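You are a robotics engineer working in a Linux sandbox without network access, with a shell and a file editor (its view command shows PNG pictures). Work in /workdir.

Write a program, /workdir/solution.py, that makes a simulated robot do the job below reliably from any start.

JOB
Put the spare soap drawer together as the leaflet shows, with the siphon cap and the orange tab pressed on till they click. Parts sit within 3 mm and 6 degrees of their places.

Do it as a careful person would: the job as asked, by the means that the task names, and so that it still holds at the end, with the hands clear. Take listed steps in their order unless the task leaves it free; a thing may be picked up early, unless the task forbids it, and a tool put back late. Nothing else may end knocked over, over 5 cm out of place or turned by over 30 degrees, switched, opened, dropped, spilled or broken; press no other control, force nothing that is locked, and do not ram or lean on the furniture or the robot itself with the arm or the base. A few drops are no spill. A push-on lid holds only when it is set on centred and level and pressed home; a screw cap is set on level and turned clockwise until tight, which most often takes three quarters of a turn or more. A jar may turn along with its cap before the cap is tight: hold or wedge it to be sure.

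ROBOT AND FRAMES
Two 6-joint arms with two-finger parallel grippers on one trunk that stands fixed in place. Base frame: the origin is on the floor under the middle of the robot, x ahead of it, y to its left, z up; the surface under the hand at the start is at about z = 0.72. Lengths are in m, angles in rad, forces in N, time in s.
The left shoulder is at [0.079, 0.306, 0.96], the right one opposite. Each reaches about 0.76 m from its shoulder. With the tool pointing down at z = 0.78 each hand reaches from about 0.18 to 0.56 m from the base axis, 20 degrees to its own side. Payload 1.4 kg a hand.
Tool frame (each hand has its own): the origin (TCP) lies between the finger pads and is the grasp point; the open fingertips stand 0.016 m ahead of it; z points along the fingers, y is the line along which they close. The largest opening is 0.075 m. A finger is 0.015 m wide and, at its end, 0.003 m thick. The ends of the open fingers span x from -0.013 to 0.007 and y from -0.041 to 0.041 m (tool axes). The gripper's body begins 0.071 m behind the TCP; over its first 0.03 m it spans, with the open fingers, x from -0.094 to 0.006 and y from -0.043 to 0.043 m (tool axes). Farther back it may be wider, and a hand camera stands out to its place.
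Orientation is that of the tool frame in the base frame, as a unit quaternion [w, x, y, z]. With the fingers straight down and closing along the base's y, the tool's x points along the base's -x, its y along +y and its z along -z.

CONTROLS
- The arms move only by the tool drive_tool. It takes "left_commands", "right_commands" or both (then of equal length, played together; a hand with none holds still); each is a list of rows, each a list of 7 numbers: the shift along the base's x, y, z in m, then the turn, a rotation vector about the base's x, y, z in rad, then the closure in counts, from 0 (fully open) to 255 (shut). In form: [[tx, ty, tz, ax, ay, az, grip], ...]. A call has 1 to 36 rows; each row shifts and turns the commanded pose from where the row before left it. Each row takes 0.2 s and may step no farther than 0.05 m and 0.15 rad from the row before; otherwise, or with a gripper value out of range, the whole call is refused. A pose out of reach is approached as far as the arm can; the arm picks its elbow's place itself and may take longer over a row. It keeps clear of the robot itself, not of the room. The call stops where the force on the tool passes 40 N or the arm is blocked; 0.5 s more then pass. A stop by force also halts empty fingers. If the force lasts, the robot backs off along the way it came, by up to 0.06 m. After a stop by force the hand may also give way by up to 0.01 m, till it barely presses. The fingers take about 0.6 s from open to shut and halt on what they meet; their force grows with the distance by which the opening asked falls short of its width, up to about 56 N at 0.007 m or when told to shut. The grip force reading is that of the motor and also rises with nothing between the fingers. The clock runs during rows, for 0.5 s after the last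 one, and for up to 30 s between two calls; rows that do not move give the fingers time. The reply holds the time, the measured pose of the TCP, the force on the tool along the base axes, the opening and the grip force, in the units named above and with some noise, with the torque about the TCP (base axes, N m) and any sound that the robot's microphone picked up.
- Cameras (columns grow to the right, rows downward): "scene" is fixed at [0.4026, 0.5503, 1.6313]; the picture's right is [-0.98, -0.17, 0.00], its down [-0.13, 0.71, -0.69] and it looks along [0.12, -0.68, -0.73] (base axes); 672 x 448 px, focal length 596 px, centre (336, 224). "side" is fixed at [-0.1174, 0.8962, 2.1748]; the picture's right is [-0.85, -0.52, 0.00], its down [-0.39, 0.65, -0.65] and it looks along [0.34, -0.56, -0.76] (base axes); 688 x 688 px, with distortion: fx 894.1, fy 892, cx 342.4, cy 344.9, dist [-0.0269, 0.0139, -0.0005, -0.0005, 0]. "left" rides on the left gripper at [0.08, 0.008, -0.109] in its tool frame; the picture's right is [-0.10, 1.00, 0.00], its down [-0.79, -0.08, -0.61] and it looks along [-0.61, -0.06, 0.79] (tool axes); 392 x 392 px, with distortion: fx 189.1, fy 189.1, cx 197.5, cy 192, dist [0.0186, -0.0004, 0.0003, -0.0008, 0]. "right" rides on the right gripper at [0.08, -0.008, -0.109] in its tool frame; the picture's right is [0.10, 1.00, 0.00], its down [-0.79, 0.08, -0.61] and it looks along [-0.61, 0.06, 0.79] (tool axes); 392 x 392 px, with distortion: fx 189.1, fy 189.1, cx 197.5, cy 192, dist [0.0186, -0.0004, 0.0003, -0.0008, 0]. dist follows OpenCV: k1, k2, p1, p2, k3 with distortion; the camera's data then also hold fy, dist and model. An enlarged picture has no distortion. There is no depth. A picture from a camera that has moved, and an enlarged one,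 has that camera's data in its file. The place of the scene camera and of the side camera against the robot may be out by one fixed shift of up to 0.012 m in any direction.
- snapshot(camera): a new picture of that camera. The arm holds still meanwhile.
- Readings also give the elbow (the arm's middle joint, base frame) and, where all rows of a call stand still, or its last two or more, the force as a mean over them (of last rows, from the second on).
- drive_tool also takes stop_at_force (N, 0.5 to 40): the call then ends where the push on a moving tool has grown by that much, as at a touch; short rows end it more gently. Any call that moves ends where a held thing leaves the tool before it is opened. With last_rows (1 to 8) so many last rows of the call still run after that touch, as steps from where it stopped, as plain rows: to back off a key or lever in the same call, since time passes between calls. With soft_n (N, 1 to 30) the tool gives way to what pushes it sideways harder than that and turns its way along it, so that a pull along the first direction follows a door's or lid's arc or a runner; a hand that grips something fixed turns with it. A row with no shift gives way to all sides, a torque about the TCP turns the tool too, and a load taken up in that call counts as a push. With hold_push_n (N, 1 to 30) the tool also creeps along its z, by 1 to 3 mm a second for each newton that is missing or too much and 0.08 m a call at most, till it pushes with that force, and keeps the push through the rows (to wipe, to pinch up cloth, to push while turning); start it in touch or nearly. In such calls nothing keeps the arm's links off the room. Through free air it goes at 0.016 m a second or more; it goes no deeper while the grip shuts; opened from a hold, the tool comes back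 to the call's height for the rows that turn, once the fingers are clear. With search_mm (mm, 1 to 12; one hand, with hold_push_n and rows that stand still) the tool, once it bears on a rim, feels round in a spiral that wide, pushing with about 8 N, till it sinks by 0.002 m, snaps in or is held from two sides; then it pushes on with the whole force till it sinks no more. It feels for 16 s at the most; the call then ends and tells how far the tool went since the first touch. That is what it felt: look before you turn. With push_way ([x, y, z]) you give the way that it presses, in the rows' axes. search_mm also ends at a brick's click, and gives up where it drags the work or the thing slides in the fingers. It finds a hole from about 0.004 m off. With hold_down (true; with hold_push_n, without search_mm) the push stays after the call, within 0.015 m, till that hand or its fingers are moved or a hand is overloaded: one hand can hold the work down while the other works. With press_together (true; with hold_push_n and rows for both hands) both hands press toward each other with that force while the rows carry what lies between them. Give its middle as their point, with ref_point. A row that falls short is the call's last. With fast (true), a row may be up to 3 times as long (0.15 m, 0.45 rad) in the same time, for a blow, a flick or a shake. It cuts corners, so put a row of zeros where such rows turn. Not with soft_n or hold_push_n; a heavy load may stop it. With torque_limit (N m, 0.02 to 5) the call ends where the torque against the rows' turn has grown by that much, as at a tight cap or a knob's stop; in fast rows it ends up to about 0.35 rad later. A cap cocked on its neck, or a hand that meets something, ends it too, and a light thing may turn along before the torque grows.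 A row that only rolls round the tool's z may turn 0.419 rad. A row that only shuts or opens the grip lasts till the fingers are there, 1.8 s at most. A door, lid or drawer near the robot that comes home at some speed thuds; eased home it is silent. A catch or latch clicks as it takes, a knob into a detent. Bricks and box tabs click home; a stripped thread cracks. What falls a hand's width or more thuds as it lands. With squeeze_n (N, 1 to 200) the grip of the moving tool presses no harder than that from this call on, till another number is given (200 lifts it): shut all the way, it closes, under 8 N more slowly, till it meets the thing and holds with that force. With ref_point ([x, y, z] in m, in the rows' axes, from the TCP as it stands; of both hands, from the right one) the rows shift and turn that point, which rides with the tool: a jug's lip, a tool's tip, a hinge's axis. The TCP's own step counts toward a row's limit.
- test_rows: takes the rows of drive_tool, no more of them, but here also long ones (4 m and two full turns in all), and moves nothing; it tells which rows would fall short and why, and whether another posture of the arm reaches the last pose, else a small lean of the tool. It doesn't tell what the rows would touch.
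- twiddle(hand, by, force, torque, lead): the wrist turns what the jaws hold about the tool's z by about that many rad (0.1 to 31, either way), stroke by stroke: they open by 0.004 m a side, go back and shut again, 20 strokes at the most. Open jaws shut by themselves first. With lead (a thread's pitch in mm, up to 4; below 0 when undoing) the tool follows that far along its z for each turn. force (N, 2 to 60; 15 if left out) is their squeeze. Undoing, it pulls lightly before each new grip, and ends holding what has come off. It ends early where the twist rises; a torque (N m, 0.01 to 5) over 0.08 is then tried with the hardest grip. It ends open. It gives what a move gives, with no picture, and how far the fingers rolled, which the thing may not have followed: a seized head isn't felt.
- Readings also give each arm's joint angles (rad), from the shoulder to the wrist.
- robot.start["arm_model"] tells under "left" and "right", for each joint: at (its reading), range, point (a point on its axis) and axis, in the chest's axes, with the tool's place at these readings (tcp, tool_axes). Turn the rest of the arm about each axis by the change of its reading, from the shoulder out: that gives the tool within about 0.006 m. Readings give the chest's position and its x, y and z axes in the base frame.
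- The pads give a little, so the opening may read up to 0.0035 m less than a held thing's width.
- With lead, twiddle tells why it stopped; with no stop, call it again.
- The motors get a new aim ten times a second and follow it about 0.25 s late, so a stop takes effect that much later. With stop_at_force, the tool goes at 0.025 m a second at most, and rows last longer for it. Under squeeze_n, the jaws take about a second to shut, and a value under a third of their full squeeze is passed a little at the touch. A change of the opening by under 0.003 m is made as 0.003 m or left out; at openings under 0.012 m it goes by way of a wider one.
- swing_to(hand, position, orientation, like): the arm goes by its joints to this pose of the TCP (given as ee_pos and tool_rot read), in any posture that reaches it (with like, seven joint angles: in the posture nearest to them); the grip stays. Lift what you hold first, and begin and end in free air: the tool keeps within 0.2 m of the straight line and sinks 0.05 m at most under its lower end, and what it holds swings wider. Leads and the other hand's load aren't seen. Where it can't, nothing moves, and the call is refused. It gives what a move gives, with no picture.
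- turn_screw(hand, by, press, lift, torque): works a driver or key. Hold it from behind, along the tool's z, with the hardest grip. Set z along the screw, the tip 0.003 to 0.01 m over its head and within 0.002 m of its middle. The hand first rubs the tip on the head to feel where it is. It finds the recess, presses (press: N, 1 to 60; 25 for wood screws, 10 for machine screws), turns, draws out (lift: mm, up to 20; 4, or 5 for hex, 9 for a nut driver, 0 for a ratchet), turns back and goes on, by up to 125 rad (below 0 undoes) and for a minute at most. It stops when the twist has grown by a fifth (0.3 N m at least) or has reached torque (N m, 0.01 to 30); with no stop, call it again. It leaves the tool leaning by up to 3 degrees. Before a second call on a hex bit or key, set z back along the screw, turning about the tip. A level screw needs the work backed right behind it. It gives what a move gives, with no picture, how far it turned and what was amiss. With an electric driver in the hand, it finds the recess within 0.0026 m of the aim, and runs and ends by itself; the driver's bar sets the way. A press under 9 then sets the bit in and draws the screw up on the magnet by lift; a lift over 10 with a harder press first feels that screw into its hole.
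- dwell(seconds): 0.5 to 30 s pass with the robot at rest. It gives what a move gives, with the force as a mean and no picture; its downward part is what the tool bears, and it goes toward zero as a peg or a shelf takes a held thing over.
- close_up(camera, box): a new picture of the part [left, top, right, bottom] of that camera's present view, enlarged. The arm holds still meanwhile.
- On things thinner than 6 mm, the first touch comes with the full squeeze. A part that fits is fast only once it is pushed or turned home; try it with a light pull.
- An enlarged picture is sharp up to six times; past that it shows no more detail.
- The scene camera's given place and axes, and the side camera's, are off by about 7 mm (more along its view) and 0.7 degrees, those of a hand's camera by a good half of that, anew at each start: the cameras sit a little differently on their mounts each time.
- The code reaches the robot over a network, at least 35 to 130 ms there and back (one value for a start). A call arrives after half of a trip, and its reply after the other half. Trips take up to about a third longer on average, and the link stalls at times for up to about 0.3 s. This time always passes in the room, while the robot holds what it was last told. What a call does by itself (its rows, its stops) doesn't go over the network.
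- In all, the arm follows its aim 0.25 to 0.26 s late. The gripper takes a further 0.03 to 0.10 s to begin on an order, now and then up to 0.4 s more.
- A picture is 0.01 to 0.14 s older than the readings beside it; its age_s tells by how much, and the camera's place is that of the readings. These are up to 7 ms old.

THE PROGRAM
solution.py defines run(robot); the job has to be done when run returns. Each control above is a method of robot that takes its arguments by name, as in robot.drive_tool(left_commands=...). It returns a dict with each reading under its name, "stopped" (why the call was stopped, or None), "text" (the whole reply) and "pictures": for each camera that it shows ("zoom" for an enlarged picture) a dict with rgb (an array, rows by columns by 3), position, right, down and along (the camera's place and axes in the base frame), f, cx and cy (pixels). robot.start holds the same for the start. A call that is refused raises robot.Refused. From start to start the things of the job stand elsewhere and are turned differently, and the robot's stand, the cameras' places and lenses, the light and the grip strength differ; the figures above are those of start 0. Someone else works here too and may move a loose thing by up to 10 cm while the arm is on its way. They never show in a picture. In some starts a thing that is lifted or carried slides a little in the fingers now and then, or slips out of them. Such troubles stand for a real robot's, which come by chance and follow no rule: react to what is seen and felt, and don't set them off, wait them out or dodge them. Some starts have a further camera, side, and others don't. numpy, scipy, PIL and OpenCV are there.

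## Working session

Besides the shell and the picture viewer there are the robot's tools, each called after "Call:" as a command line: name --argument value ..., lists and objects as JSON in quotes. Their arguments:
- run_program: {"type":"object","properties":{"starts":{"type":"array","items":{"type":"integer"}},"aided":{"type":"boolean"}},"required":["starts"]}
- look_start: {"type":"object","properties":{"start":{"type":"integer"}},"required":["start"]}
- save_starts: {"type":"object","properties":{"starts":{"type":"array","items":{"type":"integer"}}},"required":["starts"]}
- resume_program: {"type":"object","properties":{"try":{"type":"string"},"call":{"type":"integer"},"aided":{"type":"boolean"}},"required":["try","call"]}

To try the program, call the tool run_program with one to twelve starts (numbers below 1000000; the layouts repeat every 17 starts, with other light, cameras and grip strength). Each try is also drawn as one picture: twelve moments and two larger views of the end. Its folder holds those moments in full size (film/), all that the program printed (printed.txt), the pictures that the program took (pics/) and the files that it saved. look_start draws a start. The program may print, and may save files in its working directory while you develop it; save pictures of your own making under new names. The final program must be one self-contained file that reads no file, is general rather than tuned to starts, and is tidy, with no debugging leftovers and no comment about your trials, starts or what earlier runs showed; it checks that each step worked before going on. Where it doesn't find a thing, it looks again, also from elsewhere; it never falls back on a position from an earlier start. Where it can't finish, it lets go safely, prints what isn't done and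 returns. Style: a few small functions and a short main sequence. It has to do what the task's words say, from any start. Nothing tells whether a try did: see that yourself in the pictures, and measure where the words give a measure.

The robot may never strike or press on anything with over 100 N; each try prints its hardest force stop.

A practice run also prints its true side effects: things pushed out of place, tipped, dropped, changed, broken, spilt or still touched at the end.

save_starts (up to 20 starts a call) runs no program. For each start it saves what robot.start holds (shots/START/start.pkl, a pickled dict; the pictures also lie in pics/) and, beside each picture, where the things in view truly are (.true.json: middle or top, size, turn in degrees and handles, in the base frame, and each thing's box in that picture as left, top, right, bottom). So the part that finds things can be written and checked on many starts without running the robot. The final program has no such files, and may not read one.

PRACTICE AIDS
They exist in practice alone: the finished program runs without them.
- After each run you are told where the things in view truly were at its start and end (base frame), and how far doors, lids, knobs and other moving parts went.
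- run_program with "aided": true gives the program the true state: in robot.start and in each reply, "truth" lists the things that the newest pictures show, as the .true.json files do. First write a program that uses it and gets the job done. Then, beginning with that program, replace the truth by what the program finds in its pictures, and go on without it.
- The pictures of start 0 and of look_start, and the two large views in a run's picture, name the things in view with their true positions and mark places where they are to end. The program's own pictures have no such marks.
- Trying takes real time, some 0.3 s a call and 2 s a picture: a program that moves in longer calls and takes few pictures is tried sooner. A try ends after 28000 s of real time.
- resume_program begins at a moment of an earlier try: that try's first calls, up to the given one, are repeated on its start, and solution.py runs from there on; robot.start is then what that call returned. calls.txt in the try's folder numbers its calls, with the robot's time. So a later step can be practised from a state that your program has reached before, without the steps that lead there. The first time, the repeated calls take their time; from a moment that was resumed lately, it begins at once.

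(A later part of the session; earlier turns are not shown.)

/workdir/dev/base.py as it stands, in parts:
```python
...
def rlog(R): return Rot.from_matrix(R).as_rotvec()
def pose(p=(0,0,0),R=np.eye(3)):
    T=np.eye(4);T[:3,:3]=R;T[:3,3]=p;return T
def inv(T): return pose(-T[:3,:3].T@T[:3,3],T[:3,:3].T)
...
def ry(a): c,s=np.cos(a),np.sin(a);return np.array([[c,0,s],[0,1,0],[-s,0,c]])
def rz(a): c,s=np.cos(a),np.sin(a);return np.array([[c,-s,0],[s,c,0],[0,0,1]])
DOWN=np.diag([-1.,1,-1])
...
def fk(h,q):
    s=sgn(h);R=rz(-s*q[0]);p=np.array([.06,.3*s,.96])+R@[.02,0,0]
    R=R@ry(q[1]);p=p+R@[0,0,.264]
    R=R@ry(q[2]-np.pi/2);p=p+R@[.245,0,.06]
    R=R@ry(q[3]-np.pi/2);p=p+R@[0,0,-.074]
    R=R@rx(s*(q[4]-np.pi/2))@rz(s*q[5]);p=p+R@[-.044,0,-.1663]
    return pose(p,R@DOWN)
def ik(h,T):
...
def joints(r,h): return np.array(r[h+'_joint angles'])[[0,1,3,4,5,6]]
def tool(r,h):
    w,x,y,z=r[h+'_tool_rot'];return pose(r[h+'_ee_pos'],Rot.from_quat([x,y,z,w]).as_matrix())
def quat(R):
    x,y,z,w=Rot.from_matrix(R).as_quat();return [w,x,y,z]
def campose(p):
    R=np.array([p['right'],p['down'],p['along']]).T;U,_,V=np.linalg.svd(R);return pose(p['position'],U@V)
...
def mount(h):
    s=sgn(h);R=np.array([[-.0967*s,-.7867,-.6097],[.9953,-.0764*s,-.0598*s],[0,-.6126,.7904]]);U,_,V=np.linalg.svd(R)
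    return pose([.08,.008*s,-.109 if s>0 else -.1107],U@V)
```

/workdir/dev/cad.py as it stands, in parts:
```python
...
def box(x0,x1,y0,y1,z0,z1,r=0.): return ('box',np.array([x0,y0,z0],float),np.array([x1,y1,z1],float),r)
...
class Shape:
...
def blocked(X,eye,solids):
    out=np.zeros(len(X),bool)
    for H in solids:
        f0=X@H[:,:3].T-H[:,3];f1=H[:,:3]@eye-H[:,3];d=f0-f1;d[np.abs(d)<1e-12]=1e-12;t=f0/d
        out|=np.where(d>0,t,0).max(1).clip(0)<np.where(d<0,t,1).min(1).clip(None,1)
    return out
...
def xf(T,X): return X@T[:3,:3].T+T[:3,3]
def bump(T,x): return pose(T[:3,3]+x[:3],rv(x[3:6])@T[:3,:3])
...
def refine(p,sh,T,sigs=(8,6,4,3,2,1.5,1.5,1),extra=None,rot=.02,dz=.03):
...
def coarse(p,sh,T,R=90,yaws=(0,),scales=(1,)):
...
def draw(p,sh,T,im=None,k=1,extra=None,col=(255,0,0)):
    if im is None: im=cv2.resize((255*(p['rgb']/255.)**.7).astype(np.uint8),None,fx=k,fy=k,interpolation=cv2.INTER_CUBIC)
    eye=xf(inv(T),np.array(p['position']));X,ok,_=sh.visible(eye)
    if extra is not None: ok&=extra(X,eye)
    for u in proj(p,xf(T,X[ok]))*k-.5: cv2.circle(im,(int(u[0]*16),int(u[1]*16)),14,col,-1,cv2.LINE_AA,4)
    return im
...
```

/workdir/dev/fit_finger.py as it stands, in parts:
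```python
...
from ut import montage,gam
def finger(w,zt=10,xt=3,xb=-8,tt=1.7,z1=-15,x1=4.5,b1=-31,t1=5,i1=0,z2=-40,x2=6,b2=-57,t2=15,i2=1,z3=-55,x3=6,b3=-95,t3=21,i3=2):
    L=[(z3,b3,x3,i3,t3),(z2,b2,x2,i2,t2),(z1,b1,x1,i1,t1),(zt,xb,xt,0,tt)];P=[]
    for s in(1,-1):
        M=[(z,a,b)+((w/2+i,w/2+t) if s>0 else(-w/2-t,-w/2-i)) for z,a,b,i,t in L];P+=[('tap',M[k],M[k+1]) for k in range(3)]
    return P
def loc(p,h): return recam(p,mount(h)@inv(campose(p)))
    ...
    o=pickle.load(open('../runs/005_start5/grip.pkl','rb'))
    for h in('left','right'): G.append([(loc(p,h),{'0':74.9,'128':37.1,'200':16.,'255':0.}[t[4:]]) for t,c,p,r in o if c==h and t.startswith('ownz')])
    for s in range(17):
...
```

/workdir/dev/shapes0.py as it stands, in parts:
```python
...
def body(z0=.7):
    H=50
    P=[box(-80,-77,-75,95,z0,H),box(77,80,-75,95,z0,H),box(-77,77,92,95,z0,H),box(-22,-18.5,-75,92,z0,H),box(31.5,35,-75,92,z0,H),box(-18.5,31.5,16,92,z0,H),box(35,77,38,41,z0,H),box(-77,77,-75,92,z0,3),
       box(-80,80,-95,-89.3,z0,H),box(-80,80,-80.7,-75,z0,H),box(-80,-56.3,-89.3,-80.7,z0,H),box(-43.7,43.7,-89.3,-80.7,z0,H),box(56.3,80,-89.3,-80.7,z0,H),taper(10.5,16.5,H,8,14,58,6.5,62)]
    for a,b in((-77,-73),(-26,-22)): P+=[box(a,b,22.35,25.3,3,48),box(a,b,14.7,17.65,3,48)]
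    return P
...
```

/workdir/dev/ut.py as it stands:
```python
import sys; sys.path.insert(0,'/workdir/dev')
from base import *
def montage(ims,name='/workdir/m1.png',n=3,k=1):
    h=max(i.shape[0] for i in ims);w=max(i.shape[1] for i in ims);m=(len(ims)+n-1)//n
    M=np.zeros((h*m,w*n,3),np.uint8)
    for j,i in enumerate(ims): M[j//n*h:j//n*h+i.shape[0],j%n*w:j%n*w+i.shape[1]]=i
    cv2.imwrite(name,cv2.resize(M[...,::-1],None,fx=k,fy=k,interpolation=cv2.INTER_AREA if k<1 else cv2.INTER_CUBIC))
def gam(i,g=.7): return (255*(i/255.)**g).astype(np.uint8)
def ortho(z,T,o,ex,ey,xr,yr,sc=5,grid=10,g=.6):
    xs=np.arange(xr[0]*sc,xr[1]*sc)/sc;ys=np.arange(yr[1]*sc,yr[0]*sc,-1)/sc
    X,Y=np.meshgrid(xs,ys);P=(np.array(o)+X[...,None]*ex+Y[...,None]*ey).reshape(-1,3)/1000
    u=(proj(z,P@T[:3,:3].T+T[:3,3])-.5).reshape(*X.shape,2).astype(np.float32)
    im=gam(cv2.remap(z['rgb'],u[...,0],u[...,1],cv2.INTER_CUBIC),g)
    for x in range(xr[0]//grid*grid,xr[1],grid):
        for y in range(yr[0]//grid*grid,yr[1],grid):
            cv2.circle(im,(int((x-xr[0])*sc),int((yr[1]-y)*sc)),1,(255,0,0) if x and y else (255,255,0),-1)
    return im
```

View /workdir/m1.png

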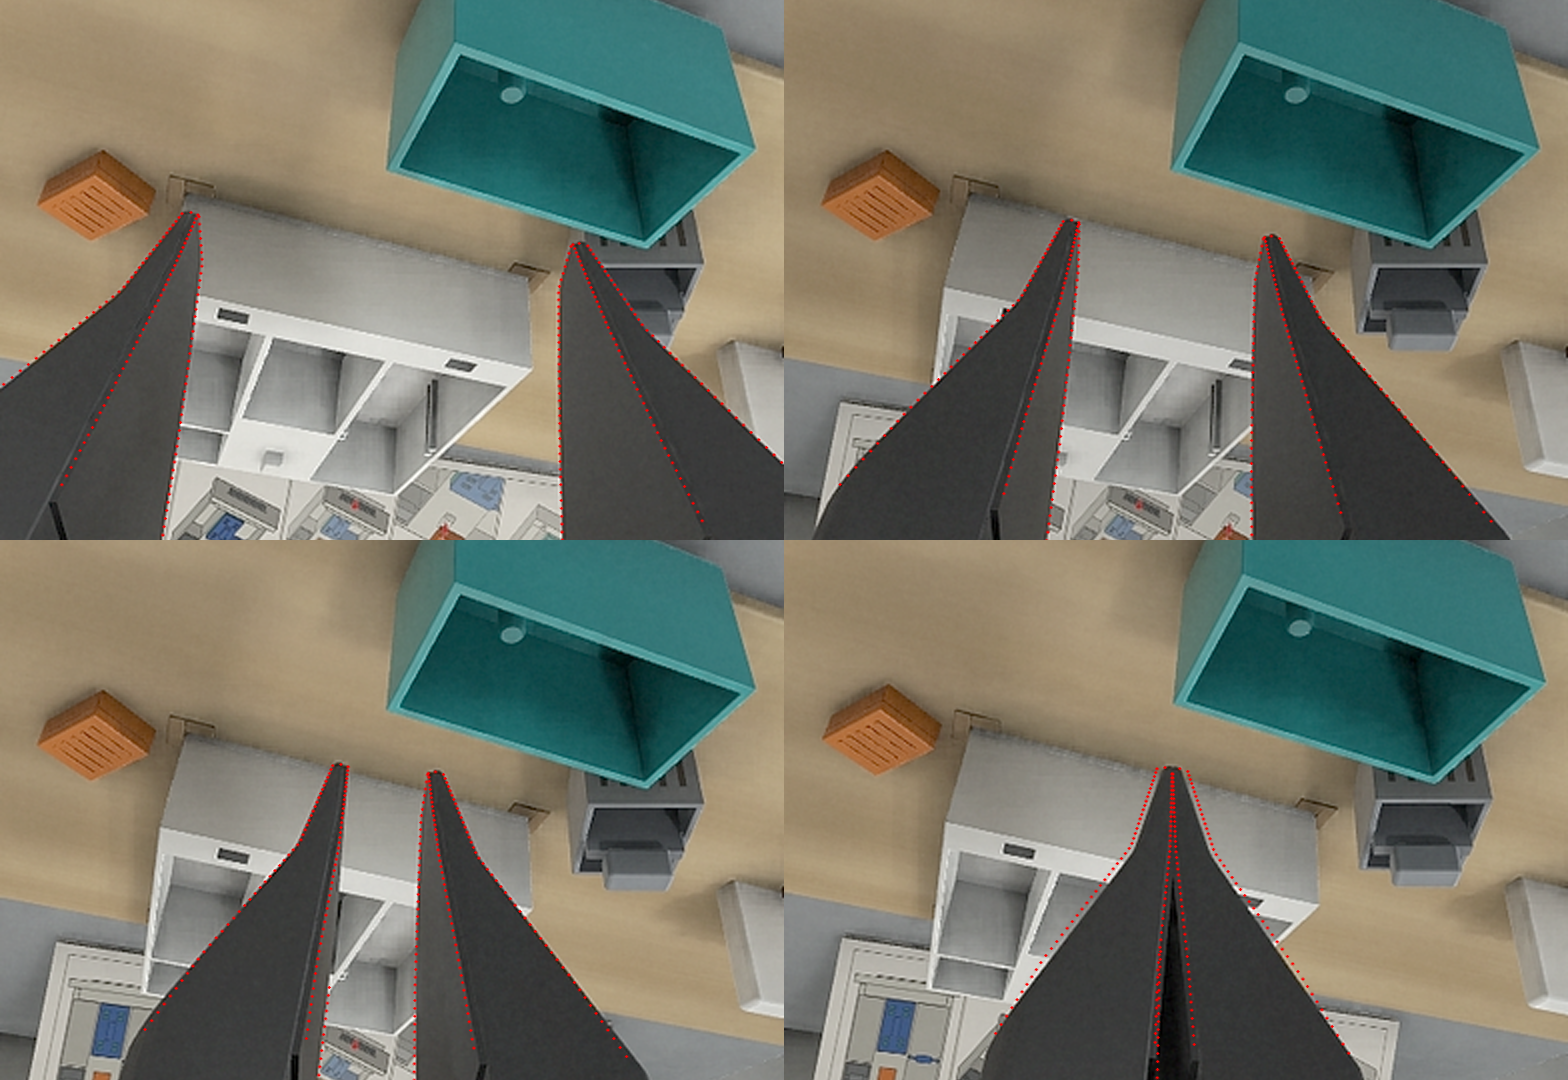

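```bash
cd /workdir/dev; sed -i "s/if c==h and t.startswith('ownz')/if c==h and t.startswith('ownz') and t!='ownz255'/; s/zt=10,xt=3,xb=-8,tt=1.7,z1=-15,x1=4.5,b1=-31,t1=5,i1=0,z2=-40,x2=6,b2=-57,t2=15,i2=1,z3=-55,x3=6,b3=-95,t3=21,i3=2/zt=14.6,xt=5.8,xb=-6.1,tt=3,z1=-12.6,x1=6.8,b1=-28.1,t1=7.1,i1=.5,z2=-40,x2=7.2,b2=-52,t2=18.2,i2=2.1,z3=-55,x3=9,b3=-95,t3=22.2,i3=2.5/" fit_finger.py; python3 fit_finger.py
cat > arm1.py <<'E'
from shapes0 import *
from fit_finger import finger,loc
from ut import montage
sh=Shape(body(),3.);fs=Shape(finger(74.9),1.5,caps=False);occ=Shape([(k[0],)+tuple((z,a-1,b+1,c-1,d+1) for z,a,b,c,d in k[1:]) for k in finger(74.9)]+[box(-98,10,-70,70,-200,-55)],30).solids
for s in(3,9):
    B,a,out=pickle.load(open(f'../runs/006_start{s}/arm.pkl','rb'));TB=pose(B,rz(a-np.pi/2));res=[];ims=[];M={}
    for h in('left','right'):
        Ds=[]
        for tag,hh,p,r,qc in [o for o in out if o[1]==h][:8]:
            q=loc(p,h);T=coarse(q,fs,np.eye(4),R=12,scales=(.95,1,1.05));T,sc=refine(q,fs,T,(4,3,2,1.5,1,1),rot=.003);Ds.append(np.r_[T[:3,3],rlog(T[:3,:3])])
        print(h,np.median(Ds,0)*1e3,np.std(Ds,0)*1e3);M[h]=inv(bump(np.eye(4),np.median(Ds,0)))@mount(h)
    for tag,h,p,r,qc in out:
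        Tt=campose(p)@inv(M[h]);best=None
        for roll in(-.06,0,.06):
            C=campose(p);T=C@pose(R=rz(roll))@inv(C)@TB;T=coarse(p,sh,T,R=30)
            for it in range(2):
                K=inv(Tt)@T;ex=lambda X,eye:~blocked(xf(K,X),xf(K,eye),occ)
                T,sc=refine(p,sh,T,(4,3,2) if it==0 else(2,1.5,1,1),ex,rot=.1)
            if best is None or sc>best[0]: best=(sc,T,ex)
            if sc>.75: break
        sc,T,ex=best;res.append((tag,h,joints(r,h),qc,TB@inv(T)@campose(p),sc,r))
        if len(ims)<8: ims.append(draw(p,sh,T,extra=ex))
    print(np.round([x[5] for x in res],2));pickle.dump((M,TB,res),open(f'arm{s}.pkl','wb'))
montage(ims,n=4)
E
time python3 arm1.py
```

```text
{'zt': 15.2, 'xt': 5.6, 'xb': -6.0, 'tt': 3.0, 'z1': -11.7, 'x1': 6.3, 'b1': -28.7, 't1': 7.3, 'i1': 0.7, 'z2': -40.0, 'x2': 6.1, 'b2': -54.8, 't2': 19.5, 'i2': 2.7, 'z3': -55.0, 'x3': 6.6, 'b3': -95.0, 't3': 25.1, 'i3': 3.4} 0.22130424529313417
[[ 3.3629 -1.0741  1.3388 -0.2563 -0.2663  0.2005]
 [-5.1068 -1.1215  0.5644  0.4572  0.0632 -0.034 ]] [ 0.0919  0.6753 -1.0349 -0.0278 -0.0099 -0.0009] [3.8929 2.2204 4.3246 0.1443 0.0732 0.1012] [9.511  6.4089 8.3519 0.4572 0.2663 0.2119]
left [ 1.5332 -1.382   0.3597  1.0853  0.1476 -8.8991] [0.0462 0.0529 0.1452 0.3125 0.1204 1.6223]
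right [-2.9685 -3.5855 -6.1627  0.2652  0.2325 -1.1792] [0.0464 0.1079 0.1043 0.4972 0.0906 2.5117]
[0.78 0.84 0.81 0.82 0.8  0.86 0.81 0.8  0.8  0.8  0.81 0.83 0.76 0.81 0.8  0.82 0.81 0.82 0.84 0.78 0.83 0.81 0.83 0.82 0.82 0.83 0.84 0.76 0.84 0.84 0.84 0.82 0.82
 0.81 0.82 0.82 0.82 0.83 0.79 0.81 0.82 0.83 0.83 0.83 0.84 0.81 0.82 0.8  0.83 0.83 0.84 0.82 0.82 0.8  0.83 0.85 0.83 0.83 0.83 0.78 0.84 0.83 0.82 0.82 0.83 0.81
 0.83 0.83 0.82 0.82 0.83 0.75 0.78 0.8  0.78 0.85 0.81 0.79 0.81 0.8  0.74 0.8  0.78 0.83 0.82 0.79 0.8  0.86 0.8  0.81 0.83 0.79 0.84 0.83]
left [-1.7962  1.5453  1.0167  0.4926  0.5146 -8.9679] [0.0477 0.1253 0.1368 0.5257 0.1225 3.5612]
right [ 2.1811  1.0204 -4.3779  0.5201  0.5369 -0.905 ] [0.0452 0.0849 0.0885 0.3934 0.1437 2.1167]
[0.84 0.85 0.87 0.87 0.83 0.84 0.87 0.85 0.86 0.86 0.87 0.88 0.87 0.86 0.86 0.87 0.84 0.86 0.85 0.87 0.85 0.86 0.85 0.86 0.86 0.85 0.83 0.84 0.85 0.85 0.87 0.86 0.86
 0.86 0.86 0.85 0.85 0.86 0.85 0.86 0.86 0.86 0.86 0.85 0.86 0.86 0.85 0.87 0.86 0.86 0.86 0.85 0.84 0.86 0.85 0.87 0.86 0.85 0.86 0.87 0.86 0.85 0.86 0.86 0.87 0.85
 0.84 0.83 0.86 0.87 0.87 0.8  0.74 0.84 0.79 0.83 0.81 0.81 0.81 0.85 0.84 0.82 0.78 0.83 0.79 0.79 0.8  0.76 0.73 0.81 0.82 0.78 0.83 0.84]
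real	1m21.258s
user	1m13.980s
sys	0m7.312s
```

View /workdir/m1.png

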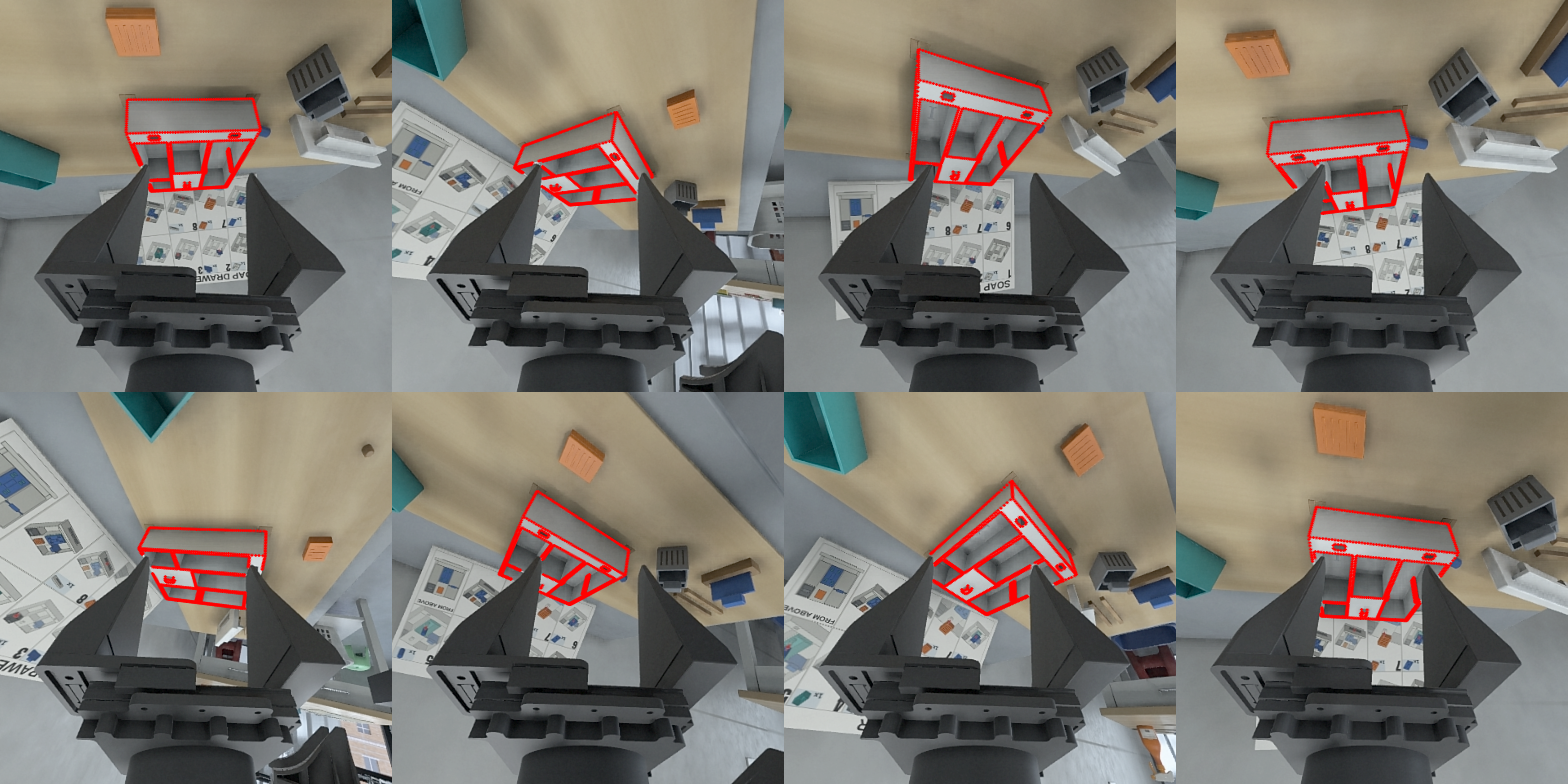

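```bash
cd /workdir/dev; cat > arm2.py <<'E'
from ut import *
for s in(3,9):
    M,TB,res=pickle.load(open(f'arm{s}.pkl','rb'))
    for h in('right','left'):
        D=[]
        for tag,hh,q,qc,C,sc,r in res:
            if hh!=h: continue
            T=C@inv(M[h]);qt=ik(h,T);F=fk(h,q)
            if qt is None: qt=q*np.nan
            if tag=='rand': D.append(np.r_[np.degrees(qt-q),(T[:3,3]-F[:3,3])*1e3,np.degrees(rlog(T[:3,:3]@F[:3,:3].T))])
            if s==3 and h=='right' and tag=='rand' and len(D)<13: print(np.degrees(q).round(0),np.degrees(q-qc).round(1),D[-1].round(1))
        print(s,h,'mean',np.nanmean(D,0).round(1),'sd',np.nanstd(D,0).round(2))
E
python3 arm2.py
```

```text
[ 51.  50.  53.  67. 114.  88.] [-0.7 -1.7  1.6  0.3 -1.4 -1.8] [ 1.  -0.8  1.5 -1.6  1.3 -1.4 -3.4  3.5  0.9 -0.7 -1.4  2. ]
[34. 44. 67. 55. 87. 15.] [-0.2  1.6 -0.6  1.   0.8 -0.5] [ 0.9 -0.6  1.1 -1.3  1.3 -1.7 -0.3  2.4 -0.3 -0.8 -1.7  2.2]
[ 47.  24. 106.  27. 109.  49.] [-1.4  1.  -0.2  0.6 -1.2 -1.7] [ 0.7 -0.7  1.2 -1.6  1.3 -1.9 -0.8  0.2  1.2 -0.9 -1.7  1.8]
[ 28.  12. 116.  25.  88. -21.] [-0.4  0.9 -0.5  0.9  0.7 -0.4] [ 1.4 -0.8  0.7 -0.8  1.8 -1.5 -0.7  3.1  2.9 -1.6 -2.   1.9]
[36. 24. 96. 34. 91. 25.] [-0.9 -1.3  1.  -0.2 -0.5 -1.3] [ 0.6 -0.7  0.8 -1.2  1.2 -1.8  0.6  0.6  1.9 -0.9 -1.9  1.7]
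[ 37.  46.  60.  65.  95. -48.] [-1.  -2.1  2.4 -1.5 -0.4 -0.5] [ 0.6 -0.2  0.2 -0.6  0.9 -1.7  1.6  3.2  1.5 -0.6 -1.   2.2]
[ 49.  37.  88.  39. 107.  61.] [-1.4  1.1 -0.1  0.8 -1.2 -1.6] [ 0.8 -0.8  1.6 -2.   1.2 -2.  -1.9  0.9  0.1 -0.6 -1.7  2.3]
[ 19.  25.  96.  39.  80. -50.] [-0.4  1.3 -0.7  0.2  0.9 -0.6] [ 1.6 -0.8  0.8 -1.1  2.2 -1.3  0.1  5.5  3.2 -1.9 -2.1  2.1]
[41. 50. 47. 76. 91. 47.] [-1.  -1.6  1.  -0.1 -0.6 -1.6] [ 0.4 -0.6  1.2 -1.5  0.7 -2.   0.7  0.8 -0.6 -0.1 -1.3  2.3]
[ 30.  49.  50.  78.  82. -18.] [-0.1  1.5 -0.3 -0.3  1.1 -0.1] [ 1.2  0.  -0.  -0.7  1.5 -1.4  1.1  4.7 -0.7 -1.  -1.6  2.5]
[ 54.  27.  96.  41. 111.  28.] [-1.   0.9 -0.   0.8 -0.7 -1.2] [ 0.8 -0.8  1.3 -1.7  1.  -1.9 -0.9  0.9  0.8 -0.5 -1.4  2.2]
[32. 36. 74. 58. 94. -2.] [-0.4 -1.4  1.  -0.5  0.8 -0.6] [ 0.8 -0.4  0.5 -0.9  1.  -1.8  0.8  2.7  1.3 -0.8 -1.3  2.3]
3 right mean [ 0.9 -0.6  1.  -1.3  1.3 -1.7 -0.4  2.3  1.  -0.9 -1.5  2.1] sd [0.3  0.29 0.59 0.48 0.35 0.2  1.25 1.65 1.   0.38 0.28 0.2 ]
3 left mean [-0.   0.7 -1.1  1.3  0.8  0.9 -0.3  2.5 -1.   1.   0.6  1.1] sd [0.19 0.46 0.74 0.5  0.22 0.21 1.03 1.03 1.08 0.19 0.17 0.15]
9 right mean [ 0.3 -1.5  2.6 -2.6  0.1 -0.7  0.1  2.   1.   0.4 -1.4  0.9] sd [0.17 0.55 1.02 0.64 0.23 0.19 0.87 1.1  1.   0.14 0.35 0.16]
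9 left mean [-0.1  0.6 -0.9  0.8  0.7  3.2 -0.7  1.3 -0.9  0.1  0.9  3.2] sd [0.2  1.02 1.99 1.2  0.25 0.22 2.02 1.35 0.93 0.36 0.57 0.2 ]
```

```bash
cd /workdir/dev; cat > arm3.py <<'E'
from cad import *
from scipy.optimize import least_squares
def grav(h,q):
    def U(q):
        T=fk(h,q);z2=.264*np.cos(q[1]);z3=z2+.245*np.sin(np.pi/2-q[1]-q[2])+.06*np.cos(np.pi/2-q[1]-q[2])
        return 9.81*(1.3*z2*.5+1.*(z2+z3)/2+.4*z3+.4*xf(T,np.array([-.044,0,-.17]))[2]+.7*xf(T,np.array([-.04,0,-.09]))[2])
    return np.array([-(U(q+1e-4*e)-U(q))/1e-4 for e in np.eye(6)])
for s in(3,9):
    M,TB,res=pickle.load(open(f'arm{s}.pkl','rb'))
    for h in('right','left'):
        R=[(tag,q,qc,C@inv(M[h]),grav(h,q)) for tag,hh,q,qc,C,sc,r in res if hh==h]
        for name,use in(('tool',[1,0,0,0,1]),('off',[0,1,0,0,1]),('off+tool',[1,1,0,0,1]),('off+tool+grav',[1,1,1,0,1]),('all',[1,1,1,1,1])):
            sg=np.concatenate([np.array(a)*max(u,1e-5) for a,u in zip(([.002]*3+[.05]*3,[.05]*6,[.01]*6,[.01]*6,[.001]*3+[.0005,.0005,.01]),use)])
            def f(x,R):
                x=x*sg;o=[]
                for tag,q,qc,T,g in R:
                    F=bump(fk(h,q+x[6:12]+x[12:18]*g+x[18:24]*np.tanh((qc-q)/.005))@bump(np.eye(4),x[:6]),np.zeros(6));F=bump(TB,x[24:])@inv(TB)@F
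                    o.append(np.r_[(T[:3,3]-F[:3,3])*1e3,np.degrees(rlog(T[:3,:3]@F[:3,:3].T))*3])
                return np.array(o)
            RR=[r for r in R if r[0] in('rand','base')]
            x=least_squares(lambda x:np.r_[f(x,RR).ravel()/.4,x],np.zeros(30),loss='soft_l1').x;e=f(x,RR)/[1,1,1,3,3,3];x1=x*sg
            print(s,h,name,(1.48*np.median(np.abs(e),0)).round(2))
        print('   tool',(x1[:3]*1e3).round(1),np.degrees(x1[3:6]).round(1),'off',np.degrees(x1[6:12]).round(1),'g',np.degrees(x1[12:18]).round(2),'bl',np.degrees(x1[18:24]).round(2),'W',(x1[24:27]*1e3).round(1),np.degrees(x1[29]).round(2))
        if h=='right' and s==3:
            b=[r for r in R if r[0]=='base'][0];pr=b
            for r in R:
                if r[0][0]=='j':
                    j=int(r[0][1]);dq=np.degrees(ik(h,r[3])-ik(h,b[3]));print('%s: cmd %.2f read %.2f true %.2f |'%(r[0],np.degrees(r[2]-b[2])[j],np.degrees(r[1]-b[1])[j],dq[j]),((r[3][:3,3]-fk(h,r[1])[:3,3]-b[3][:3,3]+fk(h,b[1])[:3,3])*1e3).round(1))
E
python3 arm3.py
```

```text
3 right tool [1.14 1.   0.93 0.38 0.21 0.17]
3 right off [0.8  1.12 0.72 0.17 0.22 0.12]
3 right off+tool [0.57 0.58 0.93 0.17 0.18 0.18]
3 right off+tool+grav [0.59 0.57 0.92 0.11 0.15 0.19]
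3 right all [0.46 0.57 0.89 0.18 0.15 0.17]
   tool [-1.1 -1.   0.2] [-0.3  0.2 -0.1] off [ 1.1 -1.9  2.  -1.5  1.4 -1.8] g [-0.    0.08 -0.1   0.05  1.33 -0.06] bl [-0.3  -0.02 -0.03 -0.04  0.07 -0.11] W [ 0.   0.2 -1.5] -0.33
j0 3.0: cmd 2.10 read 1.60 true 1.21 | [ 1.9 -3.  -0.5]
j0 1.0: cmd 0.70 read 0.92 true 0.84 | [ 0.6 -0.5 -0.1]
j0 -1.0: cmd -0.70 read -0.69 true -0.83 | [ 0.9 -0.9 -0.3]
j0 -2.0: cmd -1.40 read -1.49 true -1.55 | [ 0.1 -0.4 -0.9]
j0 -3.0: cmd -2.10 read -2.01 true -1.84 | [ 0.   0.8 -0.7]
j0 -1.0: cmd -0.70 read -1.49 true -1.96 | [ 2.3 -3.4 -0.7]
j0 0.5: cmd 0.35 read -0.17 true -0.56 | [ 2.6 -2.4  0.2]
j0 1.5: cmd 1.05 read 0.40 true 0.01 | [ 2.6 -2.8  0.2]
j1 3.0: cmd 2.10 read 1.95 true 2.11 | [ 1.1 -0.5  0.2]
j1 1.0: cmd 0.70 read 1.95 true 2.09 | [ 1.1 -0.6  0.2]
j1 -1.0: cmd -0.70 read 1.83 true 2.10 | [ 0.3  0.1 -0.8]
j1 -2.0: cmd -1.40 read 1.15 true 1.35 | [ 0.2  0.1 -0.7]
j1 -3.0: cmd -2.10 read 0.52 true 0.73 | [ 0.4 -0.2 -0.9]
j1 -1.0: cmd -0.70 read 0.52 true 0.63 | [ 0.1 -0.  -1. ]
j1 0.5: cmd 0.35 read 0.63 true 0.70 | [ 0.9 -0.5  0. ]
j1 1.5: cmd 1.05 read 0.63 true 0.78 | [ 1.1 -0.7  0. ]
j2 3.0: cmd 2.10 read 2.29 true 1.99 | [0.4 0.1 0.2]
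j2 1.0: cmd 0.70 read 2.18 true 1.93 | [-0.  -0.2 -0.4]
j2 -1.0: cmd -0.70 read 0.69 true 0.66 | [-0.2 -0.2 -0.5]
j2 -2.0: cmd -1.40 read 0.29 true 0.08 | [ 0.6 -0.9 -0.3]
j2 -3.0: cmd -2.10 read -0.92 true -0.83 | [ 0.2 -0.6 -0.5]
j2 -1.0: cmd -0.70 read -0.40 true -0.40 | [ 0.6 -0.4 -0. ]
j2 0.5: cmd 0.35 read 0.46 true 0.26 | [ 0.3 -0.7 -0.5]
j2 1.5: cmd 1.05 read 0.80 true 0.66 | [ 0.5 -0.6 -0.3]
j3 3.0: cmd 3.00 read 2.12 true 2.41 | [ 0.9 -0.6 -0.2]
j3 1.0: cmd 1.00 read 2.01 true 2.40 | [ 0.5 -0.9 -0.6]
j3 -1.0: cmd -1.00 read 0.11 true 0.23 | [ 0.6 -0.7 -0.3]
j3 -2.0: cmd -2.00 read -1.72 true -1.79 | [ 0.2 -0.9 -0.4]
j3 -3.0: cmd -3.00 read -1.89 true -2.13 | [ 0.3 -0.9 -0.4]
j3 -1.0: cmd -1.00 read -1.89 true -2.15 | [ 0.4 -0.6 -0.3]
j3 0.5: cmd 0.50 read -0.40 true -0.33 | [ 0.6 -0.4 -0.3]
j3 1.5: cmd 1.50 read 0.52 true 0.69 | [ 0.7 -0.6 -0.3]
j4 3.0: cmd 3.00 read 2.81 true 2.68 | [ 0.3 -0.7 -0.3]
j4 1.0: cmd 1.00 read 2.58 true 2.66 | [ 0.6 -1.  -0.2]
j4 -1.0: cmd -1.00 read 0.40 true 0.51 | [ 0.5 -1.1 -0.3]
j4 -2.0: cmd -2.00 read -0.52 true -0.46 | [ 0.5 -1.  -0.4]
j4 -3.0: cmd -3.00 read -1.55 true -1.64 | [ 0.9 -1.1 -0.6]
j4 -1.0: cmd -1.00 read -1.15 true -1.13 | [ 0.5 -0.9 -0.5]
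j4 0.5: cmd 0.50 read 0.29 true 0.26 | [ 0.4 -0.8 -0.4]
j4 1.5: cmd 1.50 read 1.38 true 1.35 | [ 0.4 -1.  -0.3]
j5 3.0: cmd 3.00 read 1.83 true 1.77 | [ 0.5 -1.  -0.4]
j5 1.0: cmd 1.00 read 1.03 true 0.98 | [ 0.5 -1.  -0.3]
j5 -1.0: cmd -1.00 read -1.09 true -1.09 | [ 0.6 -1.  -0.3]
j5 -2.0: cmd -2.00 read -1.89 true -1.91 | [ 0.6 -0.9 -0.3]
j5 -3.0: cmd -3.00 read -2.81 true -2.76 | [ 0.6 -0.9 -0.2]
j5 -1.0: cmd -1.00 read -1.78 true -1.89 | [ 0.6 -0.9 -0.3]
j5 0.5: cmd 0.50 read -0.46 true -0.64 | [ 0.5 -1.1 -0.3]
j5 1.5: cmd 1.50 read 0.69 true 0.67 | [ 0.5 -0.9 -0.3]
3 left tool [0.72 0.98 0.89 0.16 0.13 0.17]
3 left off [0.69 1.01 0.52 0.21 0.28 0.2 ]
3 left off+tool [0.78 1.09 0.65 0.17 0.15 0.19]
3 left off+tool+grav [0.74 0.85 0.62 0.15 0.12 0.18]
3 left all [0.33 0.33 0.48 0.07 0.1  0.1 ]
   tool [-0.1  0.2  0. ] [-0.3  0.2 -0.5] off [-0.2 -0.2  0.7  0.4  0.2  0.1] g [ 0.    0.02 -0.09  0.13 -0.29 -0.01] bl [-0.19 -0.07  0.03  0.01 -0.12 -0.06] W [ 1.1 -0.6 -0. ] 0.13
9 right tool [0.76 0.48 0.95 0.23 0.29 0.16]
9 right off [0.82 1.05 0.88 0.12 0.13 0.16]
9 right off+tool [0.59 0.76 1.04 0.15 0.14 0.17]
9 right off+tool+grav [0.51 0.59 0.84 0.13 0.12 0.17]
9 right all [0.54 0.68 0.76 0.13 0.13 0.13]
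   tool [-1.2 -0.3  1.1] [ 0.1  0.1 -0.2] off [ 0.1 -0.5  0.1 -1.6  0.  -0.7] g [ 0.   -0.01  0.15 -0.36  0.26 -0.02] bl [ 0.01  0.07 -0.02 -0.09  0.03  0.12] W [-4.2 -0.9 -0.6] 0.16
9 left tool [0.95 1.5  1.04 0.25 0.15 0.14]
9 left off [0.73 1.57 0.95 0.19 0.14 0.21]
9 left off+tool [0.67 1.12 0.89 0.19 0.19 0.18]
9 left off+tool+grav [0.61 1.17 0.9  0.19 0.21 0.18]
9 left all [0.65 0.57 0.65 0.18 0.19 0.11]
   tool [-0.4 -0.6 -0.6] [-0.3 -0.1 -0.8] off [-0.3  0.3 -0.3  0.4  0.3  2.1] g [ 0.   -0.02  0.12 -0.13  0.11  0.03] bl [-0.17  0.    0.05  0.04 -0.01 -0.04] W [ 1.9 -0.6 -0.1] 0.13
```

```bash
cd /workdir/dev; cat >> base.py <<'E'
def jac(h,q):
    T=fk(h,q);return np.array([np.r_[(fk(h,q+1e-5*e)[:3,3]-T[:3,3]),rlog(fk(h,q+1e-5*e)[:3,:3]@T[:3,:3].T)]/1e-5 for e in np.eye(6)]).T
E
python3 - <<'E'
from ut import *
for s in(3,9):
    B,a,out=pickle.load(open(f'../runs/006_start{s}/arm.pkl','rb'))
    for h in('right','left'):
        D=[];Tq=[]
        for tag,hh,p,r,qc in out:
            if hh==h:
                q=joints(r,h);D.append(qc-q);Tq.append(jac(h,q).T@np.r_[r[h+'_wrist_force'],r[h+'_wrist_torque']])
        D=np.array(D);Tq=np.array(Tq)
        print(s,h,'k',np.array([np.polyfit(D[:,j],Tq[:,j],1) for j in range(6)]).T.round(2).tolist(),'corr',np.array([np.corrcoef(D[:,j],Tq[:,j])[0,1] for j in range(6)]).round(2),'range',np.degrees(np.percentile(D,[5,95],axis=0)).round(1).tolist())
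E
cd ..; cat > dev/exp5.py <<'E'
def run(robot):
    r=robot.start;h='right';C=[tool(r,h)]
    th={t['name']:t for t in r['truth']};g=th['liquid gate'];a=np.radians(g['yaw']);B=np.array(g['centre'])+rz(a)@[.170,-.2205,-.03]
    def show(tag,r):
        T=tool(r,h);q=joints(r,h);print(tag,'t%.1f'%r['clock'],T[:3,3],'dp',((C[0][:3,3]-T[:3,3])*1000).round(1),'dq',np.degrees(ik(h,C[0])-q).round(1),'F',r[h+'_wrist_force'],r[h+'_wrist_torque'],r['stopped'])
    def go(q1,still=3,step=.05,grip=255):
        q0=ik(h,C[0]);n=int(np.abs(q1-q0).max()/step)+1;rows=[]
        for f in np.arange(1,n+1)/n:
            T=fk(h,q0+f*(q1-q0));rows.append(list(np.r_[T[:3,3]-C[0][:3,3],rlog(T[:3,:3]@C[0][:3,:3].T)])+[grip]);C[0]=T
        rows+=[[0]*6+[grip]]*still
        for k in range(0,len(rows),36): r=robot.drive_tool(**{h+'_commands':rows[k:k+36]})
        return r
    R=rz(a+.3)@ry(-.75)@DOWN;P=B+rz(a)@[.035,-.006,.05]
    show('hover',go(ik(h,pose(P+[0,0,.1],R))));show('hover',go(ik(h,pose(P+[0,0,.03],R))))
    show('touch',go(ik(h,pose(P+[0,0,.003],R)),step=.01))
    q0=ik(h,C[0]);K=np.array([80,80,80,10,10,10.])
    for F in(3,6,10,15,20,25,30):
        r=go(q0+jac(h,q0)[:3].T@[0,0,-F]/K,step=.03);show('F%d'%F,r)
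        if r['stopped']: print(r['text']);break
    r=robot.drive_tool(right_commands=[[0]*6+[255]]*3);show('still',r)
    show('back',go(q0));show('up',go(ik(h,pose(P+[0,0,.06],R))))
    G=pose(P+[-.02,0,.08],R);r=robot.swing_to(hand=h,position=list(G[:3,3]),orientation=quat(R));C[0]=G;show('swing',r);print(r['text'][:100])
    r=robot.drive_tool(right_commands=[[0]*6+[255]]*3);show('still',r)
    for d in(.02,-.04,.02): show('z',go(ik(h,pose(C[0][:3,3]+[0,0,d],R)),step=.01))
    print(robot.test_rows(right_commands=[[.3,0,0,0,0,0,255]])['text'])
    show('touch',go(ik(h,pose(P+[0,0,.012],R)),step=.01))
    for k in range(2):
        r=robot.drive_tool(right_commands=[[0]*6+[255]]*15,hold_push_n=25,push_way=[0,0,-1]);show('hold',r)
    print(r['text'][:300])
    r=robot.drive_tool(right_commands=[[0]*6+[255]]*3);show('still',r)
    show('up',go(ik(h,pose(P+[0,0,.08],R))))
E
cat dev/base.py dev/exp5.py > solution.py
```

```text
3 right k [[-12.49, 5.1, -43.91, 11.51, -1.66, -3.78], [0.16, -0.03, -0.03, 0.2, -0.01, 0.04]] corr [-0.25  0.22 -0.72  0.22 -0.21 -0.38] range [[0.3, -1.3, -1.5, -1.2, -0.9, 0.4], [1.1, 1.7, 0.6, 0.5, 1.1, 1.7]]
3 left k [[-2.67, 9.64, -57.91, 44.36, -0.88, -2.83], [0.08, 0.22, -0.01, 0.19, -0.03, 0.01]] corr [-0.05  0.57 -0.82  0.58 -0.11 -0.28] range [[-0.4, -1.9, -1.2, -1.0, -0.9, -1.0], [0.5, 1.5, 0.9, 0.7, 1.0, 0.7]]
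9 right k [[-1.11, 1.3, 0.89, -2.4, -0.51, 0.25], [0.04, 0.22, 0.26, 0.14, 0.01, -0.04]] corr [-0.03  0.06  0.03 -0.11 -0.14  0.08] range [[0.8, -2.5, -0.2, -6.0, -0.5, 3.8], [2.1, 1.6, 5.8, -0.5, 3.6, 7.5]]
9 left k [[-7.11, 2.48, -1.03, 0.96, 0.98, -1.04], [0.06, 0.35, 0.33, 0.27, 0.01, 0.09]] corr [-0.46  0.31 -0.12  0.08  0.44 -0.38] range [[-0.7, -8.8, -1.3, -11.0, -3.7, -0.8], [2.8, 1.5, 17.6, 0.8, 4.2, 5.4]]
```

Call:
run_program --starts '[9]' --aided true

```text
start 9: the program ran to its end; ended at 52 s after 24 calls; force stops 0; side effects: soap body is still touched; picture: runs/007_start9/film.png
truly, at the start (base frame, m): liquid gate middle [0.415, 0.258, 0.759], turned -3.0 degrees; powder sieve middle [0.448, 0.173, 0.76], turned -42.0 degrees; softener cup middle [0.551, -0.233, 0.757], turned 119.0 degrees; softener grid middle [0.431, -0.285, 0.74], turned 100.0 degrees; drawer front panel middle [0.542, 0.272, 0.763], turned 69.0 degrees; siphon cap middle [0.537, 0.137, 0.737], turned -109.0 degrees; release tab middle [0.399, -0.014, 0.736], turned 179.0 degrees; soap drawer board middle [0.512, 0.032, 0.732], turned -93.0 degrees; soap drawer body middle [0.572, 0.029, 0.758], turned -93.0 degrees
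truly, at the end (base frame, m): liquid gate middle [0.415, 0.258, 0.759], turned -3.0 degrees; powder sieve middle [0.448, 0.173, 0.76], turned -42.0 degrees; softener cup middle [0.551, -0.233, 0.757], turned 119.0 degrees; softener grid middle [0.431, -0.285, 0.74], turned 100.0 degrees; drawer front panel middle [0.542, 0.272, 0.763], turned 69.0 degrees; siphon cap middle [0.534, 0.138, 0.737], turned 151.0 degrees; release tab middle [0.399, -0.014, 0.736], turned 179.0 degrees; soap drawer body middle [0.571, 0.028, 0.758], turned -93.0 degrees; soap drawer board middle [0.512, 0.032, 0.732], turned -93.0 degrees; soap drawer leaflet middle [0.85, 0.002, 0.853], turned -84.0 degrees
0001, 0.0], [0.0001, 1.0, 0.0], [0.0, 0.0, 1.0]]
stops so far: 1
stopped in row 6 (right hand): the arm was blocked (hand on something outside); the commanded pose is now the measured one
still t23.0 [0.6065 0.0196 0.7926] dp [-171.6  -98.1 -183.9] dq [ 0.1 15.   6.7 21.1 -3.1 -0.2] F [-4.6, -2.3, 1.5] [0.03, -0.02, -0.01] None
back t24.4 [0.6767 0.0632 0.8471] dp [-68.8 -42.1 -65.1] dq [  0.1 -15.   34.7  -2.5   0.1   0.5] F [-1.0, -1.6, 1.0] [0.04, -0.01, 0.01] None
up t25.4 [0.6665 0.0571 0.8187] dp [-58.6 -36.   20.3] dq [  0.1 -21.4  30.9   3.1  -0.    0.6] F [0.2, 0.9, -1.7] [0.0, 0.01, 0.03] None
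swing t26.6 [0.5912 0.0212 0.8488] dp [-3.3 -0.1 10.2] dq [ 0.3 -1.4  0.4  1.2  0.5  0.4] F [3.4, 2.4, -0.6] [0.02, -0.05, 0.04] None
clock: 26.6
left_ee_pos: [0.3499, 0.1821, 0.9599]
left_tool_rot: [0.001, 0.006, 1.0, 0.003]
left_wri
still t27.8 [0.5851 0.0172 0.8387] dp [ 2.8  3.9 20.3] dq [ 0.3 -1.4 -1.1  0.9  0.5  0.3] F [0.1, -0.5, -1.2] [0.02, -0.04, 0.02] None
z t30.4 [0.5851 0.0168 0.8533] dp [ 2.8  4.3 25.7] dq [ 0.3 -2.  -1.1  0.8  0.5  0.3] F [0.0, -1.0, -1.4] [0.03, -0.02, 0.05] None
z t34.4 [0.5889 0.0199 0.8434] dp [-1.   1.2 -4.4] dq [ 0.3  0.   1.  -1.1  0.5  0.3] F [1.3, 0.7, -0.1] [0.01, 0.04, 0.0] None
z t37.0 [0.5868 0.0181 0.8456] dp [ 1.1  3.  13.4] dq [ 0.3 -1.1 -0.3  0.4  0.5  0.3] F [-1.2, -2.0, -1.2] [0.01, -0.02, 0.0] None
right hand would fall short: row 1 (row 1: the arm is stretched; short by 0.261 m and 0.0 rad; no clear posture reaches the last pose from here)
touch t41.8 [0.6031 0.0217 0.7981] dp [ 4.8 -0.6 -7.1] dq [-0.3  1.2 -0.4 -1.4 -0.3 -0.6] F [-4.1, -2.8, 0.4] [0.02, 0.04, -0.02] None
hold t45.4 [0.6362 0.0461 0.7835] dp [-28.3 -25.    7.5] dq [-0.4 -4.7  2.  12.4  0.2 -0.6] F [-5.3, -3.2, 11.5] [-0.2, 0.71, -0.02] None
hold t49.0 [0.6365 0.0498 0.7769] dp [-28.6 -28.7  14.1] dq [-0.4 -7.7  7.6  8.2  1.3 -0.2] F [-7.7, -4.0, 25.2] [-0.94, 3.15, 0.19] None
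clock: 49.0
left_ee_pos: [0.3499, 0.1822, 0.9599]
left_tool_rot: [0.001, 0.006, 1.0, 0.003]
left_wrist_force: [0.0, -1.2, -0.7]
left_mean force: [-0.06, 0.08, 0.15]
left_wrist_torque: [-0.03, 0.0, -0.01]
left_grip_width: 0.075
left_grip_force: 0.2
left_joint angles: [0.344, 0.316, 0.0, 1.536, 1.288,
still t50.2 [0.6365 0.0498 0.7769] dp [-28.6 -28.7  14.1] dq [-0.4 -7.7  7.6  8.2  1.4 -0.2] F [-6.7, -3.5, 24.3] [-1.0, 3.29, 0.16] None
up t52.4 [0.6351 0.0471 0.7835] dp [-27.2 -26.   75.5] dq [-0.2 -8.6 -5.8 23.8  1.2 -0.8] F [6.9, 5.1, 5.0] [-0.23, 0.88, -0.06] None
```

```bash
cd /workdir; cut -c1-260 $(ls -d runs/* | tail -1)/printed.txt | head -30
```

```text
hover t4.6 [0.6045 0.0175 0.885 ] dp [ 3.4  3.6 -6. ] dq [ 0.3  0.9  0.1 -1.9  0.6 -0.6] F [-3.1, -2.4, 0.0] [0.01, 0.04, 0.04] None
hover t6.8 [0.6121 0.0229 0.8248] dp [ -4.2  -1.8 -15.8] dq [ 0.3  0.5  2.2 -1.9  0.6 -0.4] F [1.0, 0.3, 0.6] [-0.01, 0.06, 0.0] None
touch t9.4 [0.6103 0.0219 0.7991] dp [ -2.4  -0.8 -17.1] dq [ 0.2  1.5  0.5 -1.4  0.6 -0.4] F [-1.5, -0.4, 1.4] [-0.01, 0.05, 0.0] None
F3 t11.0 [0.6082 0.0208 0.7923] dp [-14.5  -7.7 -33.8] dq [ 0.2  2.5  0.9  1.1  0.3 -0.2] F [-0.4, -1.1, 4.3] [0.01, -0.01, -0.01] None
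F6 t12.6 [0.6076 0.0205 0.7911] dp [-29.  -15.9 -54.9] dq [ 0.2  3.7  1.6  3.2 -0.  -0.2] F [-2.6, -1.5, 7.1] [0.05, 0.0, 0.01] None
F10 t14.2 [0.6067 0.0211 0.7897] dp [-49.5 -28.7 -81.2] dq [ 0.1  5.3  3.   5.7 -0.7 -0.2] F [-4.5, -3.0, 12.1] [0.05, -0.07, 0.05] None
F15 t16.0 [0.6052 0.0193 0.7878] dp [ -76.5  -43.4 -110.4] dq [ 0.1  7.5  4.   9.2 -1.3 -0. ] F [-2.7, -1.6, 18.8] [0.03, -0.06, -0.01] None
F20 t17.7 [0.6033 0.0184 0.7846] dp [-104.8  -59.9 -134.3] dq [ 0.1  9.5  5.1 12.5 -1.8 -0. ] F [-5.3, -3.1, 22.6] [0.11, -0.11, -0.01] None
F25 t19.5 [0.6005 0.0161 0.7764] dp [-133.4  -75.9 -149. ] dq [ 0.1 11.1  6.4 15.8 -2.4  0.1] F [-2.5, -0.8, 25.1] [0.07, -0.18, 0.02] None
F30 t21.8 [0.605  0.019  0.7884] dp [-170.1  -97.5 -179.7] dq [ 0.1 15.1  5.7 22.1 -2.9 -0.2] F [-0.9, -0.7, 1.9] [0.0, -0.07, -0.02] stopped in row 6 (right hand): the arm was blocked (hand on something outside); the commanded pose is now the measured one
clock: 21.8
left_ee_pos: [0.3498, 0.1821, 0.9599]
left_tool_rot: [0.001, 0.006, 1.0, 0.003]
left_wrist_force: [0.3, -0.4, 1.3]
left_mean force: [-0.26, 0.22, 0.1]
left_wrist_torque: [0.0, -0.03, 0.02]
left_grip_width: 0.075
left_grip_force: 0.0
left_joint angles: [0.344, 0.316, 0.0, 1.536, 1.288, 1.576, 0.332]
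left_elbow: [0.1561, 0.2659, 1.2108]
right_ee_pos: [0.605, 0.019, 0.7884]
right_tool_rot: [0.363, -0.113, 0.924, 0.048]
right_wrist_force: [-0.9, -0.7, 1.9]
right_mean force: [-2.92, -1.91, 29.88]
right_wrist_torque: [0.0, -0.07, -0.02]
right_grip_width: 0.0
right_grip_force: 34.6
right_joint angles: [0.569, 1.162, 0.0, 0.927, 0.328, 1.782, 0.244]
right_elbow: [0.2809, -0.1589, 1.0651]
right joints allow a turn about the tool's z of: [1.745, -2.269]
```

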